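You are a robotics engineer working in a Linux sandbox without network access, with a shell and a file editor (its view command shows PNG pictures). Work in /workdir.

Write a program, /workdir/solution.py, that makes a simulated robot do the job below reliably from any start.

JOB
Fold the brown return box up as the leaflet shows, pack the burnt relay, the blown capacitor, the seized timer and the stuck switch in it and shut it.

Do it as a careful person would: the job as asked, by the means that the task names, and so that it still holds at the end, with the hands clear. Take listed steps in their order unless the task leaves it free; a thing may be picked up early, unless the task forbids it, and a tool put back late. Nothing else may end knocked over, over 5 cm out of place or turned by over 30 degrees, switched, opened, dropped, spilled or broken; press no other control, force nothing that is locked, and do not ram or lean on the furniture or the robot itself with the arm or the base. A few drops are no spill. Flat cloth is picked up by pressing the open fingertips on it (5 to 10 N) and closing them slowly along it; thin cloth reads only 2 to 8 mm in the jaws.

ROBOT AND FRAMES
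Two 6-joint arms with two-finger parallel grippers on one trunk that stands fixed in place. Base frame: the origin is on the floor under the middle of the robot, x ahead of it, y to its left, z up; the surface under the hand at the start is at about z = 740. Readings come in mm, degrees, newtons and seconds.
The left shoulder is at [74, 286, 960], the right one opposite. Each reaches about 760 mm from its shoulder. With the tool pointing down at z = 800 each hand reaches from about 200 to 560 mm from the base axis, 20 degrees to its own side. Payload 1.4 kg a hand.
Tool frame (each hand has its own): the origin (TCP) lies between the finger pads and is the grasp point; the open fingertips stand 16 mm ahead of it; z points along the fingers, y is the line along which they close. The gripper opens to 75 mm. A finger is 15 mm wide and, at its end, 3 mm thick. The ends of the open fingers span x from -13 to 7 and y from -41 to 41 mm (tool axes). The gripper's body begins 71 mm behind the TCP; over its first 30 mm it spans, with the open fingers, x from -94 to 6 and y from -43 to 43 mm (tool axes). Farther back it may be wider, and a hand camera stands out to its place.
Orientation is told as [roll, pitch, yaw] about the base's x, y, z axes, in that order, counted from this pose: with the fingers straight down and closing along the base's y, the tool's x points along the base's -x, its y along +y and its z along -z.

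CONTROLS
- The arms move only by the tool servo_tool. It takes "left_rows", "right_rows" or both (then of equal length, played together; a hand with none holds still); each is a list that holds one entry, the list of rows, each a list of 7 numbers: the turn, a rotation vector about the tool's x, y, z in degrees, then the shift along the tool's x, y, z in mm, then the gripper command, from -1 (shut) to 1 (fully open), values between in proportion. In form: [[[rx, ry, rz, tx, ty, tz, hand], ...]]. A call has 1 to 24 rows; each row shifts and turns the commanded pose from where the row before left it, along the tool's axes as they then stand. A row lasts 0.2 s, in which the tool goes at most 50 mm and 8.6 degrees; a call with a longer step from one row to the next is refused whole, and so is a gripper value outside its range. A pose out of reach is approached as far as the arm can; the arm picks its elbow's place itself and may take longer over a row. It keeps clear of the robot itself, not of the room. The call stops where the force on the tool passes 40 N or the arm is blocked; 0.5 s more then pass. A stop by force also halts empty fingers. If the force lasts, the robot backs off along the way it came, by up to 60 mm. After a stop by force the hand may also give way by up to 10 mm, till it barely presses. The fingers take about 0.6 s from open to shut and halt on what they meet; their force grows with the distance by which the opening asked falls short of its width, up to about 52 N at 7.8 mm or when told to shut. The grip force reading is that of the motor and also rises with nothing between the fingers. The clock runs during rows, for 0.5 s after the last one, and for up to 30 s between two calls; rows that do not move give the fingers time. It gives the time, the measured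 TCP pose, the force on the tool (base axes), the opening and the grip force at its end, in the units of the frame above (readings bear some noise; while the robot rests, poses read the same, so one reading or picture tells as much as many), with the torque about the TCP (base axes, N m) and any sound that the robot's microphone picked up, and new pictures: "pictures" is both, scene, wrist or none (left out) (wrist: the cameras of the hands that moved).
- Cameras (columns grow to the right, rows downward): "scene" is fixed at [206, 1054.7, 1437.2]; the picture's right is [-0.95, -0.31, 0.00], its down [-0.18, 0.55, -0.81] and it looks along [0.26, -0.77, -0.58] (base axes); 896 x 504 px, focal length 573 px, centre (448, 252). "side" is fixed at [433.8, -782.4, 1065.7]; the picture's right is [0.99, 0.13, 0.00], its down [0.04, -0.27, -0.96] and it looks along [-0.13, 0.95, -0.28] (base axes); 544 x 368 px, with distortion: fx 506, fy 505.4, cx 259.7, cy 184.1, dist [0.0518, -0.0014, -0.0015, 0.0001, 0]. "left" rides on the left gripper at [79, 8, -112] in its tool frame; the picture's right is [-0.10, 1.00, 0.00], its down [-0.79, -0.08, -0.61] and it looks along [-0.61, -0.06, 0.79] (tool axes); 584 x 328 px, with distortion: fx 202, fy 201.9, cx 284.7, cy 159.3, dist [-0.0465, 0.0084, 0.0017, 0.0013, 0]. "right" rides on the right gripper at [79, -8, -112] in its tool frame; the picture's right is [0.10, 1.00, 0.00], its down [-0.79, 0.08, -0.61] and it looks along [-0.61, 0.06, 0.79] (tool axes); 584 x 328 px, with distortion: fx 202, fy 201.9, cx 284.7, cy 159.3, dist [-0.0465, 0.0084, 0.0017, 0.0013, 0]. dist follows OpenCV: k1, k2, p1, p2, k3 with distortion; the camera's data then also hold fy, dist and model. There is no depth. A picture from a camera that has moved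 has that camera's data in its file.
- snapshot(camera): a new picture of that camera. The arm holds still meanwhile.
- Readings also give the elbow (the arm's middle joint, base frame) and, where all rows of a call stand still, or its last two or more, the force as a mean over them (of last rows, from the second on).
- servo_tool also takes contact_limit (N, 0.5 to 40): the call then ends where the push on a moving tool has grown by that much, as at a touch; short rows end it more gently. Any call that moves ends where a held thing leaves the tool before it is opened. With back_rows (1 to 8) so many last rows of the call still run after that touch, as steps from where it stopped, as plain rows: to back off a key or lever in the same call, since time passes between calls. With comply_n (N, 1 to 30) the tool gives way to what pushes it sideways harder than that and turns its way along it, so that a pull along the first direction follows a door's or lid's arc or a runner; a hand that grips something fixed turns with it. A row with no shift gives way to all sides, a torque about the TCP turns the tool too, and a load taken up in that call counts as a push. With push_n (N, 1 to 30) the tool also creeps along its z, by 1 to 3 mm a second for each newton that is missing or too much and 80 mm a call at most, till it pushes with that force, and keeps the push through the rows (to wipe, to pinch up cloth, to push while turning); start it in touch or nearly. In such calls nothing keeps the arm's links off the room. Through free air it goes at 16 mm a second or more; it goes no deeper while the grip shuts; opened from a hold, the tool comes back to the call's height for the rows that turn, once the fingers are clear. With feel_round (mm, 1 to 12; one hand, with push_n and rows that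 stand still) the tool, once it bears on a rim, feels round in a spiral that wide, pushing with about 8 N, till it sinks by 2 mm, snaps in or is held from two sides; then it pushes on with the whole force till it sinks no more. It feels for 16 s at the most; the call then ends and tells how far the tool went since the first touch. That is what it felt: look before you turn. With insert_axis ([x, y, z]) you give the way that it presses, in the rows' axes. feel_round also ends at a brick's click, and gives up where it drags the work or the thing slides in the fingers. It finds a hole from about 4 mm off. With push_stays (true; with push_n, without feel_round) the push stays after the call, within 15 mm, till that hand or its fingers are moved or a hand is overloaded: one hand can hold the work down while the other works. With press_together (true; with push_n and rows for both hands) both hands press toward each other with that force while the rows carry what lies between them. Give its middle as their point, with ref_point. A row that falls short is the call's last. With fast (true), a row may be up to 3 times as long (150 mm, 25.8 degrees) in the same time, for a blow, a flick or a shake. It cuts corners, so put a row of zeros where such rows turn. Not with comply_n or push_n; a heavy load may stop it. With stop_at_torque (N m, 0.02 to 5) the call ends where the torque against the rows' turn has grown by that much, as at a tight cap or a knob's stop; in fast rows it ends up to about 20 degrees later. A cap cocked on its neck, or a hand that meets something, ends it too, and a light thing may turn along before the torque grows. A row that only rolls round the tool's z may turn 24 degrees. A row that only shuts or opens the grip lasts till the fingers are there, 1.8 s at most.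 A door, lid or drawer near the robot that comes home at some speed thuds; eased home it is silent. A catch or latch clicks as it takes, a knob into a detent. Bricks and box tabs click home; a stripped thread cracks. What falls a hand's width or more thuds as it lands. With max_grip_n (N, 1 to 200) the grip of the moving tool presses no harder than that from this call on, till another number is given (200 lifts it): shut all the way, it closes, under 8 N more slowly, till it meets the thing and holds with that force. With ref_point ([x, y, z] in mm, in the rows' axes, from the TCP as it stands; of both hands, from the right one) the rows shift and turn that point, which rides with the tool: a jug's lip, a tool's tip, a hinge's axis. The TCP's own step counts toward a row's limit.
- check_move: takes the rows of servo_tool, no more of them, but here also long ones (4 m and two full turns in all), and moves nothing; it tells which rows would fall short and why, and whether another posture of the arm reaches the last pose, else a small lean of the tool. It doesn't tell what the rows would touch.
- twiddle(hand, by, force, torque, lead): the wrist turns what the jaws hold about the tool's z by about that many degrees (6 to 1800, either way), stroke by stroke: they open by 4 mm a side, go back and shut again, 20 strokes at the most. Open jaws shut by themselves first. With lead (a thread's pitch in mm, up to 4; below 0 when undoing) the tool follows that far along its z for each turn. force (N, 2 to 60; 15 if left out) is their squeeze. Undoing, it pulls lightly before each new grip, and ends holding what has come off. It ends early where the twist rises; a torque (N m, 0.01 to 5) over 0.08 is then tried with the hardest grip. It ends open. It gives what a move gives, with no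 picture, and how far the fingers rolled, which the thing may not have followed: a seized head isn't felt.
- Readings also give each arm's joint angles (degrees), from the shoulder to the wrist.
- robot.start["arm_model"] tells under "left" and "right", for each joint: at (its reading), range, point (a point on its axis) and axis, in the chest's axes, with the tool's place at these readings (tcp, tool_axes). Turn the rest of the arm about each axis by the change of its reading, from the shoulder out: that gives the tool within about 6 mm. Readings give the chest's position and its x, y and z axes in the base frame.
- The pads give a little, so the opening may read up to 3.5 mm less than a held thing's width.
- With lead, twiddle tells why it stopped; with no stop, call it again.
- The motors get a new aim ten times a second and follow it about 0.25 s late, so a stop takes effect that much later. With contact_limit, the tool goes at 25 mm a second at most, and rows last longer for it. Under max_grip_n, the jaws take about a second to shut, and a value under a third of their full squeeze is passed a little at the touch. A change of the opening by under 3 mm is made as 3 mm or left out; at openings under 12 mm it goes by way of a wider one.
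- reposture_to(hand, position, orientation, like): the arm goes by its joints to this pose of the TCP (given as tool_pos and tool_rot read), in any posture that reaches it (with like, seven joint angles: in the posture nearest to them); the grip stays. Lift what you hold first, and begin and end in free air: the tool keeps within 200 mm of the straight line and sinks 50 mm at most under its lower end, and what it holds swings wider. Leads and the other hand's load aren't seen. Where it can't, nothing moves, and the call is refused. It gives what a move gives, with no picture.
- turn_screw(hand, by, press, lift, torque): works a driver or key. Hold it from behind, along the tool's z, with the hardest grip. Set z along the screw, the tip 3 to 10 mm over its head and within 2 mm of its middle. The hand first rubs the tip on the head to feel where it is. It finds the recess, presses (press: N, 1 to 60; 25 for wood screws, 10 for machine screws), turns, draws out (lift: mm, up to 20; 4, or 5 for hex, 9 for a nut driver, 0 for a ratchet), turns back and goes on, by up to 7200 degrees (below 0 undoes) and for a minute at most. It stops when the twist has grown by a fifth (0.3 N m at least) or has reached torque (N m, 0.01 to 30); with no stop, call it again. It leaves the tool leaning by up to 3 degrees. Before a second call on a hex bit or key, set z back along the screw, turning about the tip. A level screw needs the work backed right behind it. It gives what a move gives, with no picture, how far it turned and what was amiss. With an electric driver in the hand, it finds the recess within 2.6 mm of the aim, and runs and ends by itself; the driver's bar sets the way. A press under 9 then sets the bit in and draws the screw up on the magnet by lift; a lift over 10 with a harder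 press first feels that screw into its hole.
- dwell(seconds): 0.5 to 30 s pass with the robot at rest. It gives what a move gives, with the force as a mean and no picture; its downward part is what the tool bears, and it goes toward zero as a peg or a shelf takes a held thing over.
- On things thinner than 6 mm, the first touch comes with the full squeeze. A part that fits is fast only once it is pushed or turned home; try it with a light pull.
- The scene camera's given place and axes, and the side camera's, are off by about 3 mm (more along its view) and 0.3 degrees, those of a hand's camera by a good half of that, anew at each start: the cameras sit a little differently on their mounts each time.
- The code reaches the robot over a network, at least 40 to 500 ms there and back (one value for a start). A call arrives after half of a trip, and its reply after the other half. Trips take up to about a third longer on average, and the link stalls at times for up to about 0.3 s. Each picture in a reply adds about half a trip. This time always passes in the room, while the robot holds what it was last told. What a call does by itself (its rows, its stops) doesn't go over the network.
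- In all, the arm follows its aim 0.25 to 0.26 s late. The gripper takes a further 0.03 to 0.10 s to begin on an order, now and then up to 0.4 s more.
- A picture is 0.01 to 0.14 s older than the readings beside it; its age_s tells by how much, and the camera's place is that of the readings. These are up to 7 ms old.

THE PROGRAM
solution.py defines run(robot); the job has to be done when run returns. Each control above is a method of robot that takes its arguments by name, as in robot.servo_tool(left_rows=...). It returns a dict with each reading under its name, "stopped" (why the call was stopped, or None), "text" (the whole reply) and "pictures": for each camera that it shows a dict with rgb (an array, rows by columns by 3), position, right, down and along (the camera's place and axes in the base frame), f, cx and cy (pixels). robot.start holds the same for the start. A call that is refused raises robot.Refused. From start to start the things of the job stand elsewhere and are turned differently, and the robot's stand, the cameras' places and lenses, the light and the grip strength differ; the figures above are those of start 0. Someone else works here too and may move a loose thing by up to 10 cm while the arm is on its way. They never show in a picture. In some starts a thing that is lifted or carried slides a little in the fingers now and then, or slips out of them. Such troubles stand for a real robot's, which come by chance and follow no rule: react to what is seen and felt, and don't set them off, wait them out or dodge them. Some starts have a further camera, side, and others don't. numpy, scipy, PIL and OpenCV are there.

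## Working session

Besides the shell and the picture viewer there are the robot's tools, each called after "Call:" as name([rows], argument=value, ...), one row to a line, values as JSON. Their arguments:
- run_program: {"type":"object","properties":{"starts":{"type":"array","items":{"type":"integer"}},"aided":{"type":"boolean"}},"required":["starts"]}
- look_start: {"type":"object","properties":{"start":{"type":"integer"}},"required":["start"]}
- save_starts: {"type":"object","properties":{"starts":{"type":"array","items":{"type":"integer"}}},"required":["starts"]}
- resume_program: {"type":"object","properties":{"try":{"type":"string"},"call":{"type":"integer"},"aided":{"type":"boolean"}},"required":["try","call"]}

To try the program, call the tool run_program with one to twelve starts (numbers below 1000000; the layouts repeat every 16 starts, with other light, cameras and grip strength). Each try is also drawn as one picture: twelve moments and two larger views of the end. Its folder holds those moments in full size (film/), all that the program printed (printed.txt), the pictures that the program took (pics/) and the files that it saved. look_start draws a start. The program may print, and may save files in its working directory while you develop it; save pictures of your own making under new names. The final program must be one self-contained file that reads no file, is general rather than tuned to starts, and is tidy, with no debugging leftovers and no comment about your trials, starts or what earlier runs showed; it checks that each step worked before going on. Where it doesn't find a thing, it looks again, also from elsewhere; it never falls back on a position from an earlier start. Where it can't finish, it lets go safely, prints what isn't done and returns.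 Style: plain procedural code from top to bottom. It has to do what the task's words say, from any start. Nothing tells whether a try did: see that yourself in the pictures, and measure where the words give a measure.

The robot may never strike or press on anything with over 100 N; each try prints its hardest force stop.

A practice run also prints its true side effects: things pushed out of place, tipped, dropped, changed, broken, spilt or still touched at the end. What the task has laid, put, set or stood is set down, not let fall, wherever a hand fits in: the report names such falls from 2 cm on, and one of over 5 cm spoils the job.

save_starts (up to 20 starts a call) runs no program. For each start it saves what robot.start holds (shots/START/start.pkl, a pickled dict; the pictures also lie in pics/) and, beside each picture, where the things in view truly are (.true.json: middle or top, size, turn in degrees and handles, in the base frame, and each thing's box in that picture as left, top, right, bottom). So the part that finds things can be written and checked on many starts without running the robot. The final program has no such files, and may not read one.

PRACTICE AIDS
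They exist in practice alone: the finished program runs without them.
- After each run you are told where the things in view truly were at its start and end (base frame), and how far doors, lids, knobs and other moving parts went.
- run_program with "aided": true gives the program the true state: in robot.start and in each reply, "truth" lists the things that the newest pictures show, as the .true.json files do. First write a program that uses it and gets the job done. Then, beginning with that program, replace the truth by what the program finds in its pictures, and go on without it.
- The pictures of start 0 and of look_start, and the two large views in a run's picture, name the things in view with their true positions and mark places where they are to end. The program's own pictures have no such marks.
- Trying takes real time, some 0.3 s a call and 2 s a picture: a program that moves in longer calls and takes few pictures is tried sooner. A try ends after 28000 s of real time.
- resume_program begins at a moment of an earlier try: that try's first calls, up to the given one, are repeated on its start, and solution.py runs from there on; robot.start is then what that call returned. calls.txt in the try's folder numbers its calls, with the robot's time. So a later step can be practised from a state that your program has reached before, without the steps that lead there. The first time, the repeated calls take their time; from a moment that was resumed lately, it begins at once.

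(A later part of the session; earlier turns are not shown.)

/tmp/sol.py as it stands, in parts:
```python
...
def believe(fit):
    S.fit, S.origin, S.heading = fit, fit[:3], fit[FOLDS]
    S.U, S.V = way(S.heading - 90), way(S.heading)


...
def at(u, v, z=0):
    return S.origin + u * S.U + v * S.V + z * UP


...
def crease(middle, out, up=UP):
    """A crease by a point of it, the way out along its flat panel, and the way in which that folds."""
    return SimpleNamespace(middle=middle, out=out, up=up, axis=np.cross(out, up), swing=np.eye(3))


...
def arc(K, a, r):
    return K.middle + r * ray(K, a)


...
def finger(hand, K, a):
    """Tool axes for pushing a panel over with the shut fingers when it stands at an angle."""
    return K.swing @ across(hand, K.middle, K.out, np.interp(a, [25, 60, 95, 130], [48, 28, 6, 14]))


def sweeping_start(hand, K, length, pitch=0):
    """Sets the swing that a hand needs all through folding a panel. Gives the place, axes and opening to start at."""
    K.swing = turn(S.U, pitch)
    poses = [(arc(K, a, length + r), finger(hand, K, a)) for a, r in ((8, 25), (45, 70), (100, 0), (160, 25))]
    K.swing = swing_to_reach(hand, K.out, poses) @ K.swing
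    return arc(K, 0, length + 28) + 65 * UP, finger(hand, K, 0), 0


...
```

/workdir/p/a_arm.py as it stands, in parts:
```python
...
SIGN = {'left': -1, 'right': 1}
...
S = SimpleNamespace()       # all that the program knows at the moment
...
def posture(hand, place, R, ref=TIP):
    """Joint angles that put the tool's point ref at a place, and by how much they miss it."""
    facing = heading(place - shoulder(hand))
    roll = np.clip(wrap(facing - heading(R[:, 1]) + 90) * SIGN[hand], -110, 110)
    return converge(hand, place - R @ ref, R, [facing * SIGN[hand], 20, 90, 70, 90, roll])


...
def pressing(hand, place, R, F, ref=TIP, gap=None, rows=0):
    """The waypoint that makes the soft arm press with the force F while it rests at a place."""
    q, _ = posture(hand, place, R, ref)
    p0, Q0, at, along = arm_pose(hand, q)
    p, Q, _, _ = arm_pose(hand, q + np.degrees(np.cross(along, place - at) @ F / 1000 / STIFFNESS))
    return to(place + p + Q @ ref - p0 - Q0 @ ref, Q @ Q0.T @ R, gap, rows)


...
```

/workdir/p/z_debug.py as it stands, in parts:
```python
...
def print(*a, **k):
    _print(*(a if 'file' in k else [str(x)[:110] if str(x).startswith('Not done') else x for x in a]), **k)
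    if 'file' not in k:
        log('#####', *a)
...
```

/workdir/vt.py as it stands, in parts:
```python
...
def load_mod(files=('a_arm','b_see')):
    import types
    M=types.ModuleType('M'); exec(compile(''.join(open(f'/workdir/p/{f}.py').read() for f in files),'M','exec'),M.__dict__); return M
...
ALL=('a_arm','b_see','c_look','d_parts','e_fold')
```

```bash
cd /workdir && ./lg 061 | cut -c1-230
```

```text
===== 13 fold the left wing after call 374
378 r: RS=91 RBe=85 RFe=90 WT=90 IW=90 FW=89 BW=16 LBe=87 LFe=90 RW=96 box(318,-37,741,-4) |   box(314,-32,740,-2) 0.89
379 take_wall R(90,-1,27) e(-3,3,1) F(1,1,2) o40
380 grip R(91,-2,25) e(-2,2,-1) F(0,0,0) o2
381 slide R(119,36,29) e(-1,0,0) F(1,-2,0) o2
383 r: LS=91 box(326,-67,741,14) |   box(319,-65,741,16) 0.91
385 r:  box(326,-67,741,14) |   box(331,-68,740,15) 0.84
386 l:  box(326,-67,741,14) |   box(329,-70,741,15) 0.22
387 get_under L(-159,210,2) e(-4,2,16) F(-3,-3,5)
388 get_under L(-110,219,9) e(-9,0,4) F(-1,-2,0)
389 pin R(8,193,1) e(-20,77,86) F(2,0,20)
390 sweep L(-119,217,14) e(-22,-11,-28) F(-3,-2,-2)
391 sweep L(-80,225,56) e(-6,-3,-4) F(-3,-2,0)
392 sweep L(-124,219,109) e(-2,-1,2) F(3,3,1)
395 r: LW=8 box(324,-72,741,14) |  BW=20 LW=7 box(330,-67,740,16) 0.91
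397 r:  box(324,-72,741,14) |  BW=20 box(329,-73,739,15) 0.60
398 l:  box(324,-72,741,14) |  BW=20 box(328,-73,741,15) 0.13
399 get_under L(-160,215,2) e(-4,5,16) F(-3,-1,6)
400 get_under L(-109,220,10) e(-8,0,5) F(-2,-3,1)
401 pin R(9,194,0) e(-19,79,86) F(3,2,20)
402 sweep L(-118,217,15) e(-21,-12,-28) F(0,2,-6)
403 sweep L(-106,217,29) e(-35,-11,-33) F(-5,-1,-2)
404 sweep L(-45,220,62) e(-8,-1,2) F(-1,-2,1)
405 sweep L(-124,218,109) e(-2,-2,1) F(2,3,0)
408 r: LW=47 box(321,-79,741,15) |  LW=55 box(327,-72,739,16) 0.94
410 r:  box(321,-79,741,15) |  LW=55 box(327,-77,738,16) 0.73
411 l:  box(321,-79,741,15) |  LW=55 box(328,-76,741,15) 0.13
412 get_under L(-159,213,2) e(-4,4,16) F(-2,-1,6)
413 get_under L(-109,221,9) e(-7,1,4) F(-1,-1,-1)
414 pin R(10,189,0) e(-18,76,84) F(2,2,22)
415 sweep L(-111,221,24) e(-11,-3,-9) F(-1,1,-2)
416 sweep L(-101,220,30) e(-17,3,-4) F(-3,-1,0)
417 sweep L(-92,219,33) e(-23,1,-3) F(-5,-2,1)
418 sweep L(-83,219,34) e(-35,-5,-13) F(-5,-2,-1)
419 sweep L(-69,219,32) e(-41,-2,-14) F(-5,-1,1)
420 sweep L(-51,218,7) e(21,43,48) F(-1,1,10)
421 sweep L(-126,216,106) e(-4,-3,-1) F(1,1,-1)
424 r: LW=93 box(321,-79,741,15) |  LW=92 box(329,-73,739,16) 0.86
===== 14 fold the flap after call 424
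427 r:  box(321,-79,741,15) |   box(322,-76,739,16) 0.79
428 take_wall R(92,-1,28) e(-1,3,1) F(0,-1,1) o40
429 grip R(92,-1,27) e(-1,3,1) F(1,-2,0) o2
430 slide R(136,128,28) e(3,2,1) F(0,-5,0) o2
431 settle R(133,129,29) e(3,5,2) F(0,1,0) o2
433 r:  box(389,-171,741,86) |  BW=20 box(393,-170,738,87) 0.88
435 r:  box(389,-171,741,86) |  BW=20 box(390,-165,741,87) 0.47
436 l:  box(389,-171,741,86) |  BW=20 box(394,-170,741,87) 0.50
437 get_under L(-2,350,4) e(1,5,13) F(0,2,4)
438 get_under L(-2,303,9) e(-2,6,2) F(1,1,0)
439 pin R(-5,200,0) e(37,49,68) F(0,-2,21)
440 sweep L(-3,312,18) e(-6,14,-15) F(0,1,-4)
441 sweep L(-4,303,26) e(-4,18,-10) F(1,3,-5)
442 sweep L(-4,297,29) e(-1,22,-5) F(0,4,0)
443 sweep L(-4,285,33) e(-9,22,-8) F(-1,3,-2)
444 sweep L(-4,277,35) e(-9,24,-4) F(1,2,-1)
445 sweep L(-5,322,109) e(-5,3,0) F(2,0,-1)
447 l: FL=50 box(389,-171,741,86) |  FL=54 box(397,-171,742,87) 0.88
##### The box is folded, packed and shut.
##### 13:374/85s 14:424/41s  real 3309
```

```bash
cd /workdir && ls runs/061*/ runs/061*/pics | head -60; cat fitv.py | head -40; python3 fitv.py 061 385 386 398
```

```text
runs/061_start104/:
calls.txt
film
film.png
log.txt
pics
printed.txt
shot378.pkl
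shot383.pkl
shot385.pkl
shot386.pkl
shot395.pkl
shot397.pkl
shot398.pkl
shot408.pkl
shot410.pkl
shot411.pkl
shot424.pkl
shot427.pkl
shot433.pkl
shot435.pkl
shot436.pkl
shot447.pkl
solution.py
state13.pkl
state14.pkl

runs/061_start104/pics:
423_right.json
423_right.png
427_right.json
427_right.png
432_right.json
432_right.png
434_right.json
434_right.png
435_left.json
435_left.png
445_right.json
445_right.png
447_right.json
447_right.png
448_left.json
448_left.png
458_right.json
458_right.png
460_right.json
460_right.png
461_left.json
461_left.png
475_right.json
475_right.png
478_right.json
478_right.png
484_right.json
484_right.png
486_right.json
486_right.png
487_left.json
487_left.png
"""fitv.py TRY n... : refit shots with present code from the TRUE state and draw card map"""
import sys
from vt import *
M=load_mod(ALL); S=M.S
ims=[]
for n in sys.argv[2:]:
    d=sys.argv[1]
    if ':' in n: d,n=n.split(':')
    v,T=shot(M,d,n)
    M.go_by(v.camera)
    f=M.fit_view(v,14,4); s=M.support(v,f)
    a=cv2.resize(draw(M,v,f,1,'%s %s %.2f of %d'%(d[-3:],n,s[2],s[1])),(584,328))
    b=cv2.resize(cv2.cvtColor((255*v.card).astype(np.uint8),cv2.COLOR_GRAY2BGR),(584,328))
    ims.append(np.hstack([a,b]))
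cv2.imwrite('v/sv.png',np.vstack(ims))Traceback (most recent call last):
  File "/workdir/fitv.py", line 9, in <module>
    v,T=shot(M,d,n)
        ~~~~^^^^^^^
  File "/workdir/vt.py", line 18, in shot
    cam,r,st=pickle.load(open(f'/workdir/runs/{d}/shot{int(n):03d}.pkl','rb'))
                         ~~~~^^^^^^^^^^^^^^^^^^^^^^^^^^^^^^^^^^^^^^^^^^^^^^^^
FileNotFoundError: [Errno 2] No such file or directory: '/workdir/runs/061/shot385.pkl'
```

View /workdir/v/sv.png

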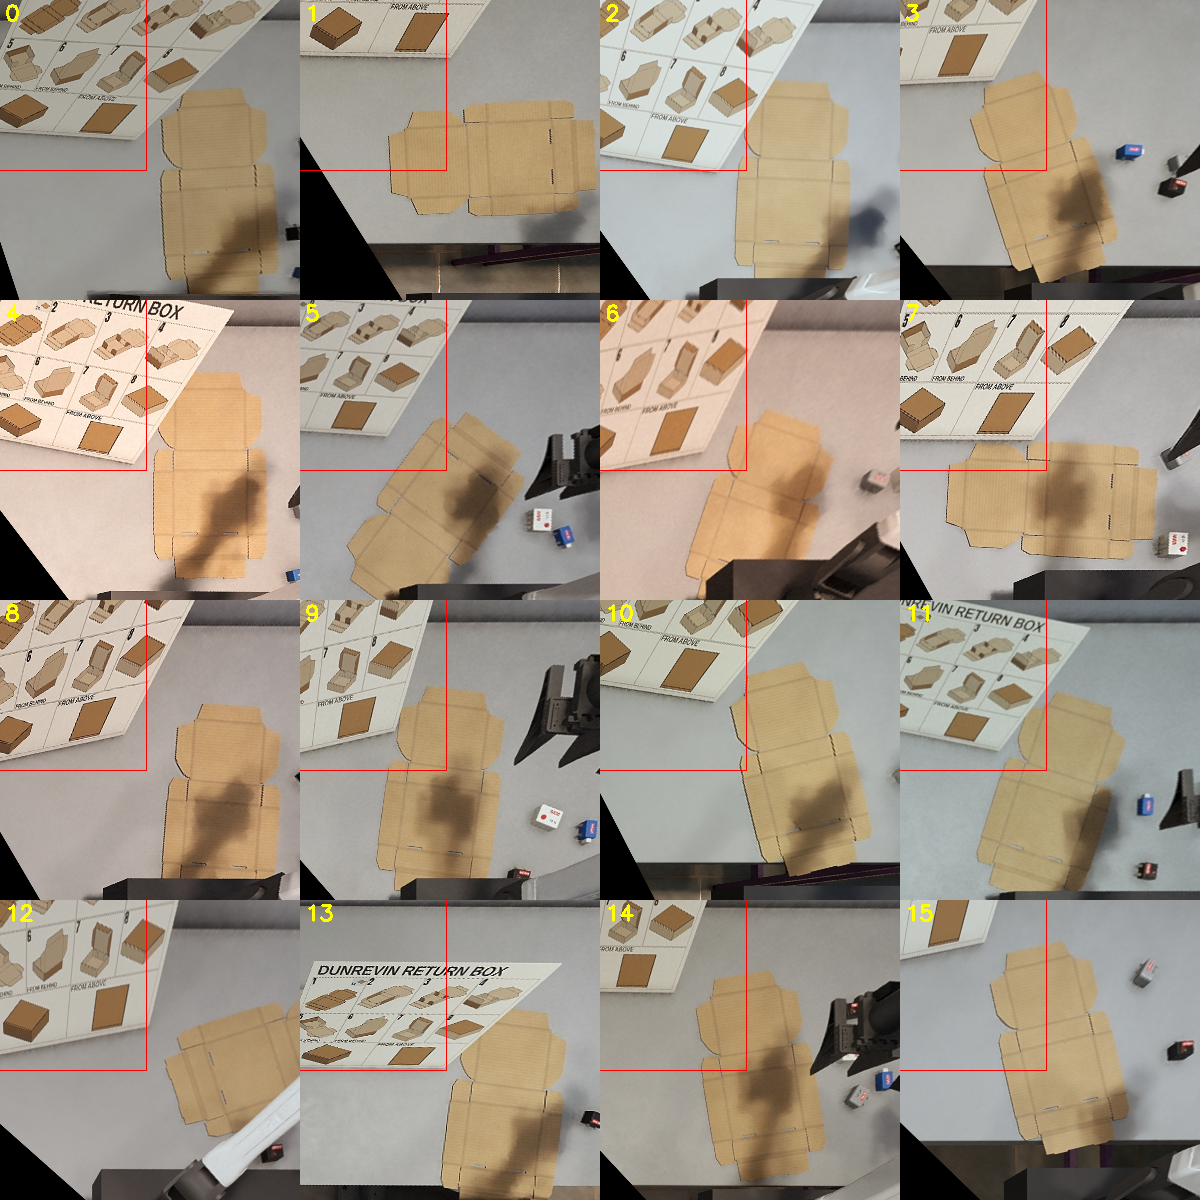

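```bash
cd /workdir && python3 fitv.py 061_start104 385 386 398 436; grep -A1 -E "^(386|398|411|436) " runs/061*/log.txt | cut -c1-250; cat vt.py
```

```text
386     fold_on_lid>look left TRUE RW=96 BW=15 RBe=85 LBe=87 RS=91 LS=91 WT=90 box(326,-67,741,14 t0)
        FIT FW=93 WT=90 IW=90 BW=17 LS=90 LFe=88 LBe=86 RS=88 RFe=89 RBe=84 RW=93 box(329,-70,741,15) err(-3,4,2) off(6,12,0) good 0.22 of 11  cpu 0.1
--
398     fold_on_lid>look left TRUE RW=96 LW=8 BW=15 RBe=85 LBe=87 RS=91 LS=91 WT=90 box(324,-72,741,14 t0)
        FIT FW=93 WT=90 IW=90 BW=20 LS=90 LFe=88 LBe=86 LW=7 RS=88 RFe=89 RBe=84 RW=93 box(328,-73,741,15) err(-3,3,2) off(5,13,0) good 0.13 of 6  cpu 0.1
--
411     fold_on_lid>look left TRUE RW=96 LW=47 BW=16 RBe=85 LBe=87 RS=91 LS=91 WT=90 box(321,-79,741,15 t0)
        FIT FW=93 WT=90 IW=90 BW=20 LS=90 LFe=88 LBe=86 LW=55 RS=88 RFe=89 RBe=84 RW=93 box(328,-76,741,15) err(-3,3,2) off(6,14,0) good 0.13 of 7  cpu 0.1
--
436     fold_on_lid>look left TRUE RW=96 LW=92 BW=15 RBe=85 LBe=86 RS=91 LS=91 WT=90 box(389,-171,741,86 t0)
        FIT FW=93 WT=90 IW=90 BW=20 LS=90 LFe=88 LBe=86 LW=92 RS=88 RFe=89 RBe=84 RW=93 box(394,-170,741,87) err(-2,5,3) off(8,12,0) good 0.50 of 48  cpu 0.2
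import numpy as np, cv2, pickle, time
def load_mod(files=('a_arm','b_see')):
    import types
    M=types.ModuleType('M'); exec(compile(''.join(open(f'/workdir/p/{f}.py').read() for f in files),'M','exec'),M.__dict__); return M
def draw(M,view,fit,scale=2,txt=''):
    im=cv2.resize(cv2.cvtColor(view.rgb,cv2.COLOR_RGB2BGR),None,fx=scale,fy=scale,interpolation=cv2.INTER_CUBIC)
    m=cv2.resize(view.free,None,fx=scale,fy=scale)<0.5; im[m,1]=np.minimum(255,im[m,1].astype(int)+25)
    e=M.visible_edges(view,fit)
    if len(e.rim):
        s=M.edge_strength(view,e,1).max(1)
        for p,r,k in zip(M.project(view,e.points),e.rim,s):
            c=((0,255,0) if r else (255,255,0)) if k>0.3 else ((0,0,255) if r else (255,0,255))
            cv2.circle(im,tuple(np.round((p+0.5)*scale-0.5).astype(int)),1,c,-1)
    cv2.putText(im,txt,(4,im.shape[0]-8),cv2.FONT_HERSHEY_SIMPLEX,0.45,(255,255,255),1,cv2.LINE_AA)
    return im
np.set_printoptions(precision=1,suppress=True,linewidth=200)
def shot(M,d,n):
    cam,r,st=pickle.load(open(f'/workdir/runs/{d}/shot{int(n):03d}.pkl','rb'))
    vars(M.S).update({'camera':'scene','compared':set(),'offset':{c:np.zeros(3) for c in ('scene','left','right')},**st}); M.S.reply=r
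    return M.make_view(cam,r['pictures'][cam]),{t['name']:t for t in r.get('truth') or []}
ALL=('a_arm','b_see','c_look','d_parts','e_fold')
```

View /workdir/v/sv.png

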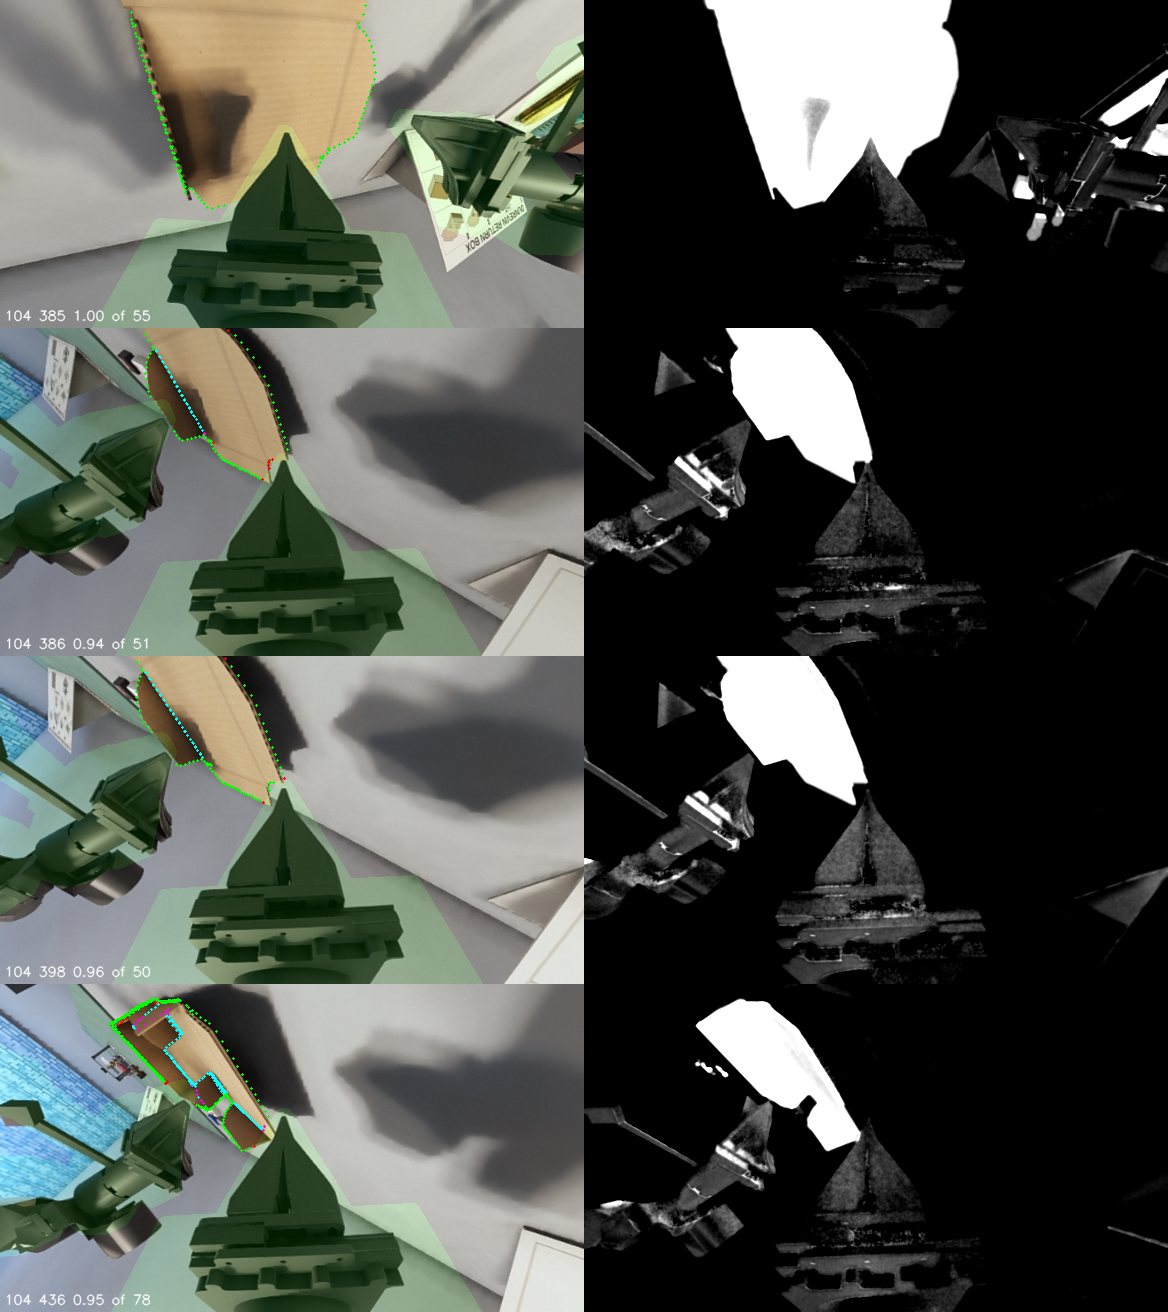

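```bash
cd /workdir && for d in runs/055* runs/056* runs/057* runs/059* runs/060*; do echo "## $d"; awk '/===== 1[23] /{p=1} /===== 14 /{p=0} p' $d/log.txt | grep -E "=====|sweep|get_under|pin|TRUE.*W=" | grep -v go_both | sed -e 's/fold_on_lid>//; s/ r[0-9]* / /; s/ o0//; s/^\([0-9]*\) [0-9/]* /\1 /; s/ box(.*//; s/ \(RBe\|LBe\|RS\|LS\|WT\|IW\|FW\|RFe\|LFe\)=[0-9]*//g' | cut -c1-100; done | head -230
```

```text
## runs/055_start104
===== 12 fold the right wing after call 329
331    take_wall>look right TRUE BW=18
336    slide>look right TRUE BW=16
338    poise>look left TRUE BW=16
339    look right TRUE BW=16
340 get_under R(151,218,2) e(-4,2,15) F(-2,-5,4) 
341 get_under R(115,220,5) e(3,2,-1) F(-0,-0,0) 
342 pin L(-24,204,6) e(30,43,72) F(0,0,15) 
344 sweep R(112,222,12) e(19,0,-26) F(3,2,-5) 
345 sweep R(96,223,25) e(23,1,-25) F(2,5,-5) 
346 sweep R(87,223,27) e(34,2,-19) F(6,0,0) 
347 sweep R(81,222,27) e(39,6,-12) F(7,-4,-1) 
348 sweep R(71,222,27) e(42,12,-6) F(6,1,1) 
349 sweep R(66,222,22) e(27,15,7) F(5,-2,3) 
350 sweep R(66,222,22) e(27,16,8) F(6,-1,3) 
351 sweep R(65,222,22) e(27,16,8) F(4,1,3) 
352 sweep R(65,222,22) e(24,14,6) F(5,-1,3) 
353 sweep R(65,222,22) e(26,16,7) F(5,0,2) 
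354 sweep R(58,221,7) e(7,38,34) F(6,-1,11) 
355 sweep R(103,219,98) e(-1,-1,-6) F(1,-3,-2) 
356 unpin L(-22,199,97) e(-5,-5,-9) F(-0,-1,-0) 
357    look right TRUE RW=92 BW=16
361    run>find_again scene TRUE RW=92
363    poise>look left TRUE RW=92 BW=16
364    look right TRUE RW=92 BW=16
365 get_under R(153,214,3) e(-1,6,15) F(1,-1,5) 
366 get_under R(114,220,8) e(2,2,1) F(-0,1,-0) 
367 pin L(-23,202,4) e(35,49,70) F(-0,-0,13) 
368 sweep R(97,226,38) e(2,2,-2) F(0,2,0) 
369 sweep R(72,221,35) e(8,4,-3) F(0,3,-0) 
370 sweep R(60,221,28) e(7,7,6) F(2,-2,2) 
371 sweep R(50,220,9) e(-8,35,35) F(1,1,8) 
372 sweep R(111,220,100) e(0,0,-5) F(1,-1,-2) 
373 unpin L(-25,199,98) e(-5,-4,-9) F(1,3,-1) 
374    look right TRUE RW=96 BW=16
===== 13 fold the left wing after call 374
376    poise>look right TRUE RW=96 BW=16
377    look left TRUE RW=96 BW=16
378 get_under L(-158,213,4) e(-5,1,19) F(-1,-1,4) 
379 get_under L(-120,216,12) e(-8,-2,4) F(1,4,-0) 
380 pin R(10,200,-0) e(-32,37,57) F(0,-1,14) 
382 sweep L(-116,219,32) e(-14,-4,-11) F(-1,-1,-2) 
383 sweep L(-89,211,37) e(-8,-2,-0) F(-0,-0,-1) 
384 sweep L(-67,214,33) e(-8,-2,2) F(-0,0,-0) 
385 sweep L(-59,201,2) e(1,18,35) F(-2,-2,8) 
386 sweep L(-117,215,103) e(-3,-4,-4) F(1,3,-1) 
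387 unpin R(10,200,97) e(-1,1,-5) F(1,-4,-1) 
388    look left TRUE RW=96 BW=16
391    run>find_again scene TRUE RW=96
393    poise>look right TRUE RW=96 BW=16
394    look left TRUE RW=96 BW=16
395 get_under L(-153,213,4) e(-3,2,19) F(-1,-1,3) 
396 get_under L(-120,218,14) e(-8,-0,5) F(-1,0,1) 
397 pin R(18,201,-0) e(-27,29,59) F(1,-2,16) 
399 sweep L(-114,219,35) e(-13,-4,-8) F(-1,2,-1) 
400 sweep L(-86,208,35) e(-6,-3,-3) F(-0,-1,0) 
401 sweep L(-64,211,28) e(-5,-2,1) F(-2,-5,-1) 
402 sweep L(-59,199,3) e(4,22,36) F(-1,-0,8) 
403 sweep L(-115,218,102) e(-2,-3,-5) F(-2,-1,-1) 
404 unpin R(15,201,94) e(2,1,-7) F(1,-2,-1) 
405    look left TRUE RW=96 BW=16
## runs/056_start130
## runs/056_start131
===== 12 fold the right wing after call 277
279    take_wall>look right TRUE BW=16
286    slide>look right TRUE BW=11
288    poise>look left TRUE LID=-2 BW=11
289    look right TRUE LID=-2 BW=11
290 get_under R(155,216,2) e(-0,5,16) F(1,-4,5) 
291 get_under R(115,220,8) e(3,3,2) F(1,1,-0) 
292 pin L(-12,199,8) e(36,42,66) F(-0,-1,15) 
294 sweep R(114,222,14) e(18,-0,-24) F(2,1,-6) 
295 sweep R(96,221,29) e(26,-1,-24) F(3,2,-5) 
296 sweep R(81,219,30) e(28,4,-6) F(5,-3,-1) 
297 sweep R(73,219,28) e(31,6,2) F(5,-2,-0) 
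298 sweep R(67,219,24) e(24,9,8) F(4,-0,2) 
299 sweep R(67,219,25) e(20,7,7) F(4,-2,1) 
300 sweep R(67,219,24) e(19,6,7) F(3,-1,1) 
301 sweep R(68,219,25) e(17,5,6) F(3,-1,2) 
302 sweep R(67,219,24) e(20,7,7) F(2,1,2) 
303 sweep R(67,219,24) e(17,6,6) F(3,-3,2) 
304 sweep R(67,219,24) e(19,7,7) F(3,1,2) 
305 sweep R(67,219,24) e(19,7,7) F(3,-1,2) 
306 sweep R(67,219,24) e(20,7,7) F(4,-1,2) 
307 sweep R(66,219,24) e(22,9,8) F(3,-0,1) 
308 sweep R(56,218,5) e(5,34,33) F(3,0,7) 
309 sweep R(107,220,103) e(1,0,-2) F(0,-0,-0) 
310 unpin L(-11,192,100) e(-3,-3,-11) F(-1,-1,-1) 
311    look right TRUE RW=91 BW=12
314    run>find_again scene TRUE
316    poise>look left TRUE RW=91 BW=12
317    look right TRUE RW=91 BW=12
318 get_under R(153,214,2) e(-0,3,15) F(1,-3,4) 
319 get_under R(113,221,12) e(0,3,5) F(-0,-0,-0) 
320 pin L(-15,193,8) e(33,40,67) F(0,2,14) 
321 sweep R(90,225,44) e(1,1,1) F(0,-1,-1) 
322 sweep R(57,220,45) e(2,3,5) F(0,-3,0) 
323 sweep R(51,202,1) e(-7,18,29) F(2,-5,7) 
324 sweep R(110,220,105) e(-0,0,-0) F(-0,2,-1) 
325 unpin L(-17,188,98) e(-3,-4,-10) F(-0,-0,-0) 
326    look right TRUE RW=73 BW=13
## runs/056_start140
===== 12 fold the right wing after call 433
435    take_wall>look right TRUE BW=16
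441    slide>look right TRUE BW=14
443    poise>look left TRUE BW=14
444    look right TRUE BW=14
445 get_under R(153,218,4) e(-1,2,17) F(0,-1,4) 
446 get_under R(117,219,7) e(4,-0,-1) F(-0,1,-0) 
447 pin L(-32,202,-1) e(32,41,71) F(0,1,14) 
449 sweep R(114,218,14) e(19,-3,-26) F(2,5,-7) 
450 sweep R(94,219,31) e(25,-3,-27) F(2,1,-5) 
451 sweep R(82,219,31) e(25,5,-5) F(5,-3,-0) 
452 sweep R(77,219,30) e(33,6,-1) F(6,-3,3) 
453 sweep R(66,219,29) e(29,12,6) F(6,-2,2) 
454 sweep R(63,218,26) e(24,14,10) F(5,0,4) 
455 sweep R(51,218,7) e(-0,35,32) F(1,2,8) 
456 sweep R(109,219,102) e(3,-1,-5) F(1,-1,-2) 
457 unpin L(-30,200,89) e(-6,-3,-8) F(-2,-3,-1) 
458    look right TRUE RW=91 BW=14
===== 13 fold the left wing after call 458
460    poise>look right TRUE RW=91 BW=14
461    look left TRUE RW=91 BW=14
462 get_under L(-157,213,2) e(-4,2,16) F(-1,-1,4) 
463 get_under L(-121,218,10) e(-9,-0,4) F(-0,1,-1) 
464 pin R(23,196,6) e(-25,33,57) F(2,-2,15) 
466 sweep L(-98,219,40) e(-7,-3,-4) F(-1,-3,-0) 
467 sweep L(-69,216,45) e(-6,-0,5) F(1,2,1) 
468 sweep L(-49,213,29) e(-7,-1,2) F(-1,-2,-0) 
469 sweep L(-53,202,3) e(4,18,36) F(-2,-3,9) 
470 sweep L(-110,215,102) e(-3,-4,-2) F(1,4,-0) 
471 unpin R(22,193,103) e(2,-1,-5) F(2,-1,-0) 
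472    look left TRUE RW=91 BW=13
475    run>find_again scene TRUE RW=91
477    poise>look right TRUE RW=91 BW=13
478    look left TRUE RW=91 BW=13
479 get_under L(-155,217,2) e(-4,3,17) F(-2,-5,4) 
480 get_under L(-120,217,9) e(-8,-1,3) F(1,1,0) 
481 pin R(20,195,6) e(-26,27,58) F(-1,4,14) 
483 sweep L(-99,219,41) e(-7,-3,-2) F(0,1,-1) 
484 sweep L(-68,216,46) e(-5,1,5) F(-0,-1,-0) 
485 sweep L(-48,213,31) e(-6,0,3) F(2,5,-0) 
486 sweep L(-52,202,3) e(4,19,37) F(-3,-4,7) 
487 sweep L(-111,217,102) e(-3,-3,-3) F(0,-1,-1) 
488 unpin R(21,191,101) e(3,-2,-5) F(2,-6,-1) 
489    look left TRUE RW=91 BW=14
## runs/056_start149
## runs/057_start104
===== 13 fold the left wing after call 374
376    poise>look right TRUE RW=96 BW=16
377    look left TRUE RW=96 BW=16
378 get_under L(-156,213,4) e(-5,1,19) F(-1,-3,4) 
379 get_under L(-106,217,10) e(-9,-3,4) F(-2,-2,1) 
380 pin R(12,201,0) e(-31,38,58) F(-0,0,12) 
381 sweep L(-116,217,14) e(-18,-9,-28) F(-1,-2,-4) 
382 sweep L(-112,216,21) e(-36,-6,-32) F(-6,-1,-3) 
383 sweep L(-84,215,38) e(-33,-5,-25) F(-4,-2,-2) 
384 sweep L(-42,205,26) e(-6,-4,-2) F(-2,-5,0) 
385 sweep L(-47,202,65) e(-4,-4,-7) F(1,1,-1) 
386 unpin R(11,200,97) e(-1,2,-5) F(-1,5,-1) 
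387    look left TRUE LW=45 RW=96 BW=16
391    run>find_again scene TRUE RW=96
393    poise>look right TRUE LW=45 RW=96 BW=16
394    look left TRUE LW=45 RW=96 BW=16
395 get_under L(-151,215,5) e(4,4,20) F(-1,-3,4) 
396 get_under L(-99,221,17) e(-1,1,9) F(1,2,0) 
397 pin R(14,202,-0) e(-29,28,57) F(0,2,14) 
398 sweep L(-103,220,22) e(-12,-2,-12) F(-2,4,-2) 
399 sweep L(-96,218,28) e(-20,-3,-16) F(-4,-4,-3) 
400 sweep L(-84,218,37) e(-28,-1,-7) F(-2,-0,-1) 
401 sweep L(-68,220,36) e(-21,10,8) F(-5,-4,3) 
402 sweep L(-51,214,8) e(9,46,49) F(-2,1,8) 
403 sweep L(-110,221,108) e(0,1,0) F(1,-1,-1) 
404 unpin R(13,201,96) e(0,1,-5) F(1,-5,-2) 
405    look left TRUE LW=92 RW=96 BW=15
## runs/059_start130
===== 12 fold the right wing after call 354
356    take_wall>look right TRUE BW=17
361    slide>look right TRUE BW=16
363    poise>look left TRUE BW=16
364    look right TRUE BW=16
365 get_under R(151,215,3) e(-4,4,16) F(1,-3,5) 
366 get_under R(96,220,5) e(-2,0,-0) F(1,1,-0) 
367 pin L(-19,198,-1) e(34,45,67) F(-2,-2,14) 
368 sweep R(99,220,9) e(11,-5,-25) F(1,5,-6) 
369 sweep R(93,220,17) e(17,-5,-25) F(2,6,-6) 
370 sweep R(82,218,22) e(27,-2,-16) F(4,0,-0) 
371 sweep R(76,217,23) e(28,7,3) F(7,-2,2) 
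372 sweep R(75,212,-0) e(18,35,34) F(6,3,11) 
373 sweep R(108,218,102) e(-3,-2,-3) F(-1,-2,-2) 
374 unpin L(-21,191,93) e(-5,-2,-7) F(2,5,-1) 
375    look right TRUE RW=49 BW=16
===== 13 fold the left wing after call 375
377    poise>look right TRUE RW=49 BW=16
378    look left TRUE RW=49 BW=16
379 get_under L(-157,218,3) e(-4,4,17) F(0,-3,4) 
380 get_under L(-105,220,9) e(-7,-1,3) F(-1,-1,0) 
381 pin R(41,196,10) e(-33,27,59) F(0,-2,14) 
382 sweep L(-116,219,16) e(-17,-7,-23) F(-2,3,-5) 
383 sweep L(-116,217,18) e(-36,-4,-28) F(-5,2,-5) 
384 sweep L(-102,221,32) e(-37,-2,-29) F(-5,3,-3) 
385 sweep L(-45,212,50) e(-2,-3,3) F(0,2,-0) 
386 sweep L(-49,209,88) e(-4,-2,-6) F(-1,-2,-1) 
387 unpin R(43,192,102) e(0,-1,-4) F(-0,1,-1) 
388    look left TRUE LW=22 RW=49 BW=16
390    poise>look right TRUE LW=22 RW=49 BW=16
391    poise>look scene TRUE LW=22 RW=49 BW=16
392    look left TRUE LW=22 RW=49 BW=16
393 get_under L(-155,221,4) e(-1,3,17) F(-1,-3,3) 
394 get_under L(-103,220,8) e(-5,-1,1) F(-1,-3,1) 
395 pin R(20,232,38) e(-35,27,94) F(0,-2,0)  
397 let_go>unpin R(21,227,30) e(-3,-4,-80) F(1,-2,-0)  
401    run>find_again scene TRUE RW=49
403    run>find_again right TRUE BW=15 RW=49
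405    poise>look right TRUE LW=23 RW=49 BW=15
406    look left TRUE LW=23 RW=49 BW=15
407 get_under L(-151,219,4) e(5,4,17) F(-1,-2,5) 
408 get_under L(-98,221,10) e(-0,0,2) F(-1,-2,0) 
409 pin R(62,212,5) e(-26,26,48) F(-1,-2,11) 
410 sweep L(-95,221,22) e(-13,-4,-18) F(-2,5,-5) 
411 sweep L(-90,219,28) e(-26,0,-12) F(-5,-3,-1) 
412 sweep L(-83,219,32) e(-31,4,-5) F(-7,-4,2) 
413 sweep L(-71,219,32) e(-24,9,5) F(-5,-0,2) 
414 sweep L(-70,209,2) e(-10,32,32) F(-4,1,12) 
415 sweep L(-110,219,104) e(0,-2,-4) F(0,2,-0) 
416 unpin R(59,211,105) e(0,-1,-6) F(1,-1,-1) 
417    look left TRUE LW=48 RW=49 BW=15
420    take_wall>look right TRUE BW=15
426    slide>look right TRUE BW=15
```

```bash
cd /workdir && sed -n '/^def finger/,/^def rock/p' p_bak_0500/e_fold.py; sed -n '/^def fold_on_lid/,/^def fold_flap/p' p_bak_0500/e_fold.py; ls runs | tail -40
```

```text
def finger(hand, K, a):
    """Tool axes for pushing a panel over with the shut fingers when it stands at an angle."""
    return K.swing @ across(hand, K.middle, K.out, np.interp(a, [25, 60, 95], [48, 30, 16]))


def sweeping_start(hand, K, length, pitch=0):
    """Sets the swing that a hand needs all through folding a panel. Gives the place, axes and opening to start at."""
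    K.swing = turn((0, -1, 0), pitch)
    poses = [(arc(K, a, length + r), finger(hand, K, a)) for a, r in ((8, 25), (45, 70), (100, 0), (160, 25))]
    K.swing = swing_to_reach(hand, K.out, poses) @ K.swing
    return arc(K, 0, length + 28) + 65 * UP, finger(hand, K, 0), 0


def get_under(hand, K, length, depth=10):
    """Feels for the table beside a panel, then slips the shut fingertips under its edge."""
    R, ahead = finger(hand, K, 0), lag(hand) * [1, 1, 0]
    spot = arc(K, 0, length + 22) + ahead
    move(hand, [to(spot + 15 * UP), pressing(hand, spot, R, -3 * UP)], step=14)
    K.middle[2] = tip(hand)[2]
    move(hand, [to(arc(K, 0, length + 22) + ahead + 2 * UP, R), to(arc(K, 0, length + 4) + 2 * UP),
                to(arc(K, 0, length - depth - 5) + 3 * UP)], step=12)


def sweep(hand, K, length, peak, press, fresh):
    """Pushes a panel round its crease to an angle, presses it flat if told to, and lets it come back."""
    push, lever = 4 if fresh else 1.5, length - 13
    a, r = polar(K, tip(hand))
    for _ in range(10):
        b, before = min(a + 26, peak + 8), a
        inward = np.interp(a, [30, 50, 80], [1.5, 3, 0]) * (r > lever)
        move(hand, [pressing(hand, arc(K, b, r + np.clip(lever - r, -5, 8)), finger(hand, K, b),
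                             push * ray(K, b + 85) - inward * ray(K, b))], step=20)
        a, r = polar(K, tip(hand))
        push = min(0.16 * np.linalg.norm(lag(hand)), 10)
        if a > peak - 8 or r > length + 8 or a > 100 and a < before + 3:
            break
    R = finger(hand, K, a)
    if a > 60 and r > length + 1:
        move(hand, [to(tip(hand) + 45 * UP, R)])
        return
    if press and a > 95:
        a = 165
        move(hand, [pressing(hand, arc(K, b, lever), R, share * press * ray(K, b + 85))
                    for b, share in ((135, 0.4), (152, 0.65), (a, 1))], step=14)
    back = 0.42 * a
    move(hand, [to(arc(K, b, length - 10), R) for b in np.linspace(a, back, 5)]
         + [to(arc(K, back, length + 25)), to(arc(K, back, length + 25) + 40 * UP)], step=20)


def rock(end):
def fold_on_lid(hand, name, u, v, out, length, peak, press, pitch):
    """Gets under a panel of the floating lid, holds the lid down with the other hand and folds the panel."""
    holder = OTHER[hand]
    K = crease(at(u, v, 1.5), out)
    held = poise(holder, -u / 6, 200, out, sweeping_start(hand, K, length, pitch), above=85)
    look(hand)
    K.middle = at(u, v, 1.5)
    get_under(hand, K, length, 26)
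    pin(holder, *held)
    sweep(hand, K, length, peak, press, fold(name) < 40)
    unpin(holder)
    expect(name, 93 if press else 50)
    look(hand, 14, 4, [('back wall', 0, 36), (name, 0, 112)])


def fold_wing(side):
    for _ in range(3):
        bring(WING_STATION)
        fold_on_lid(side, side + ' wing', 86.7 * SIGN[side], 220, SIGN[side] * S.U, 42, 122, 13, 18)
        if fold(side + ' wing') > 85:
            return
    if fold(side + ' wing') < 78:
        raise Trouble('the %s wing does not stand' % side)


def fold_flap():
044_start8
045_start8
046_start8
047_start101
047_start104
047_start111
047_start97
048_start104
049_start101
049_start104
049_start111
050_start101
050_start104
050_start111
051_start104
052_start104
053_start104
054_start104
055_start104
056_start130
056_start131
056_start140
056_start149
057_start104
058_start104
059_start130
059_start140
059_start149
059_start160
059_start164
059_start166
059_start167
059_start169
059_start170
059_start173
059_start174
059_start175
060_start24
060_start8
061_start104
```

```bash
cd /workdir && cat > t25.py <<'E'
from vt import *
M=load_mod(ALL); S=M.S; S.margin=10; S.board=np.array([[475,285,740.]])
for side,pose in (('left',(328,-73,15)),('right',(314,-32,-2))):
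    M.believe(np.r_[pose[0],pose[1],740,0,0,0,pose[2],np.zeros(14)])
    s=M.SIGN[side]; K=M.crease(M.at(86.7*s,220,1.5),s*S.U); M.sweeping_start(side,K,42,18)
    print(side,'swing',np.degrees(M.Rotation.from_matrix(K.swing).as_rotvec())@np.array([S.U,S.V,M.UP]).T)
    for b in (0,46,60,80,95,130):
        R=M.finger(side,K,b); p=M.arc(K,b,30); B=np.array([-K.out,S.V,M.UP])
        C=np.array([B@(M.pressing(side,p,R,5*f)[0]-p)/5 for f in B])
        print(b,'z axis',B@R[:,2]*10,'q',M.posture(side,p,R)[0].round(),'C in',C[0],'v',C[1],'up',C[2])
E
python3 t25.py
```

```text
left swing [23.  0. -0.]
0 z axis [ 7.4  2.6 -6.2] q [ 10.  49. 109. -21.  56.  28.] C in [ 3.8 -0.6  2.9] v [-0.7  7.7  3.4] up [2.7 2.7 5.8]
46 z axis [ 5.9  3.2 -7.4] q [ 15.  43. 106.  -6.  70.  30.] C in [ 4.9 -0.3  3.5] v [-0.3  7.9  3.9] up [3.2 3.2 5.9]
60 z axis [ 4.7  3.4 -8.1] q [ 19.  42. 101.   3.  79.  32.] C in [5.8 0.  3.7] v [0.  7.9 4. ] up [3.4 3.4 5.7]
80 z axis [ 2.7  3.8 -8.9] q [24. 45. 90. 18. 92. 36.] C in [7.  0.4 3.6] v [0.4 7.8 3.8] up [3.2 3.3 5.2]
95 z axis [ 1.   3.9 -9.2] q [ 28.  50.  78.  31. 101.  40.] C in [7.7 0.6 3.1] v [0.6 7.5 3.4] up [2.6 2.9 4.7]
130 z axis [ 2.4  3.8 -8.9] q [27. 50. 83. 21. 94. 38.] C in [7.3 0.4 3.7] v [0.4 7.7 3.7] up [3.2 3.2 5.3]
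right swing [18.  0.  0.]
0 z axis [ 7.4  2.1 -6.4] q [ 1. 59. 84. 17. 43.  4.] C in [ 4.1 -1.4  1.8] v [-1.4  6.7  2.5] up [1.7 1.9 5.1]
46 z axis [ 5.9  2.5 -7.7] q [ 6. 51. 86. 20. 57.  9.] C in [ 4.9 -1.1  2. ] v [-1.   7.6  3.2] up [1.9 2.5 4.9]
60 z axis [ 4.7  2.7 -8.4] q [ 9. 49. 85. 22. 66. 12.] C in [ 5.4 -0.8  2. ] v [-0.7  8.   3.6] up [1.9 2.9 4.7]
80 z axis [ 2.7  3.  -9.2] q [15. 49. 81. 28. 80. 16.] C in [ 6.3 -0.1  1.9] v [-0.   8.4  3.9] up [1.7 3.2 4.4]
95 z axis [ 1.   3.1 -9.5] q [19. 51. 75. 35. 91. 20.] C in [6.8 0.3 1.7] v [0.4 8.3 3.8] up [1.4 3.1 4.2]
130 z axis [ 2.4  3.  -9.2] q [18. 51. 78. 29. 83. 19.] C in [6.5 0.  2.1] v [0.1 8.4 3.9] up [1.9 3.2 4.5]
```

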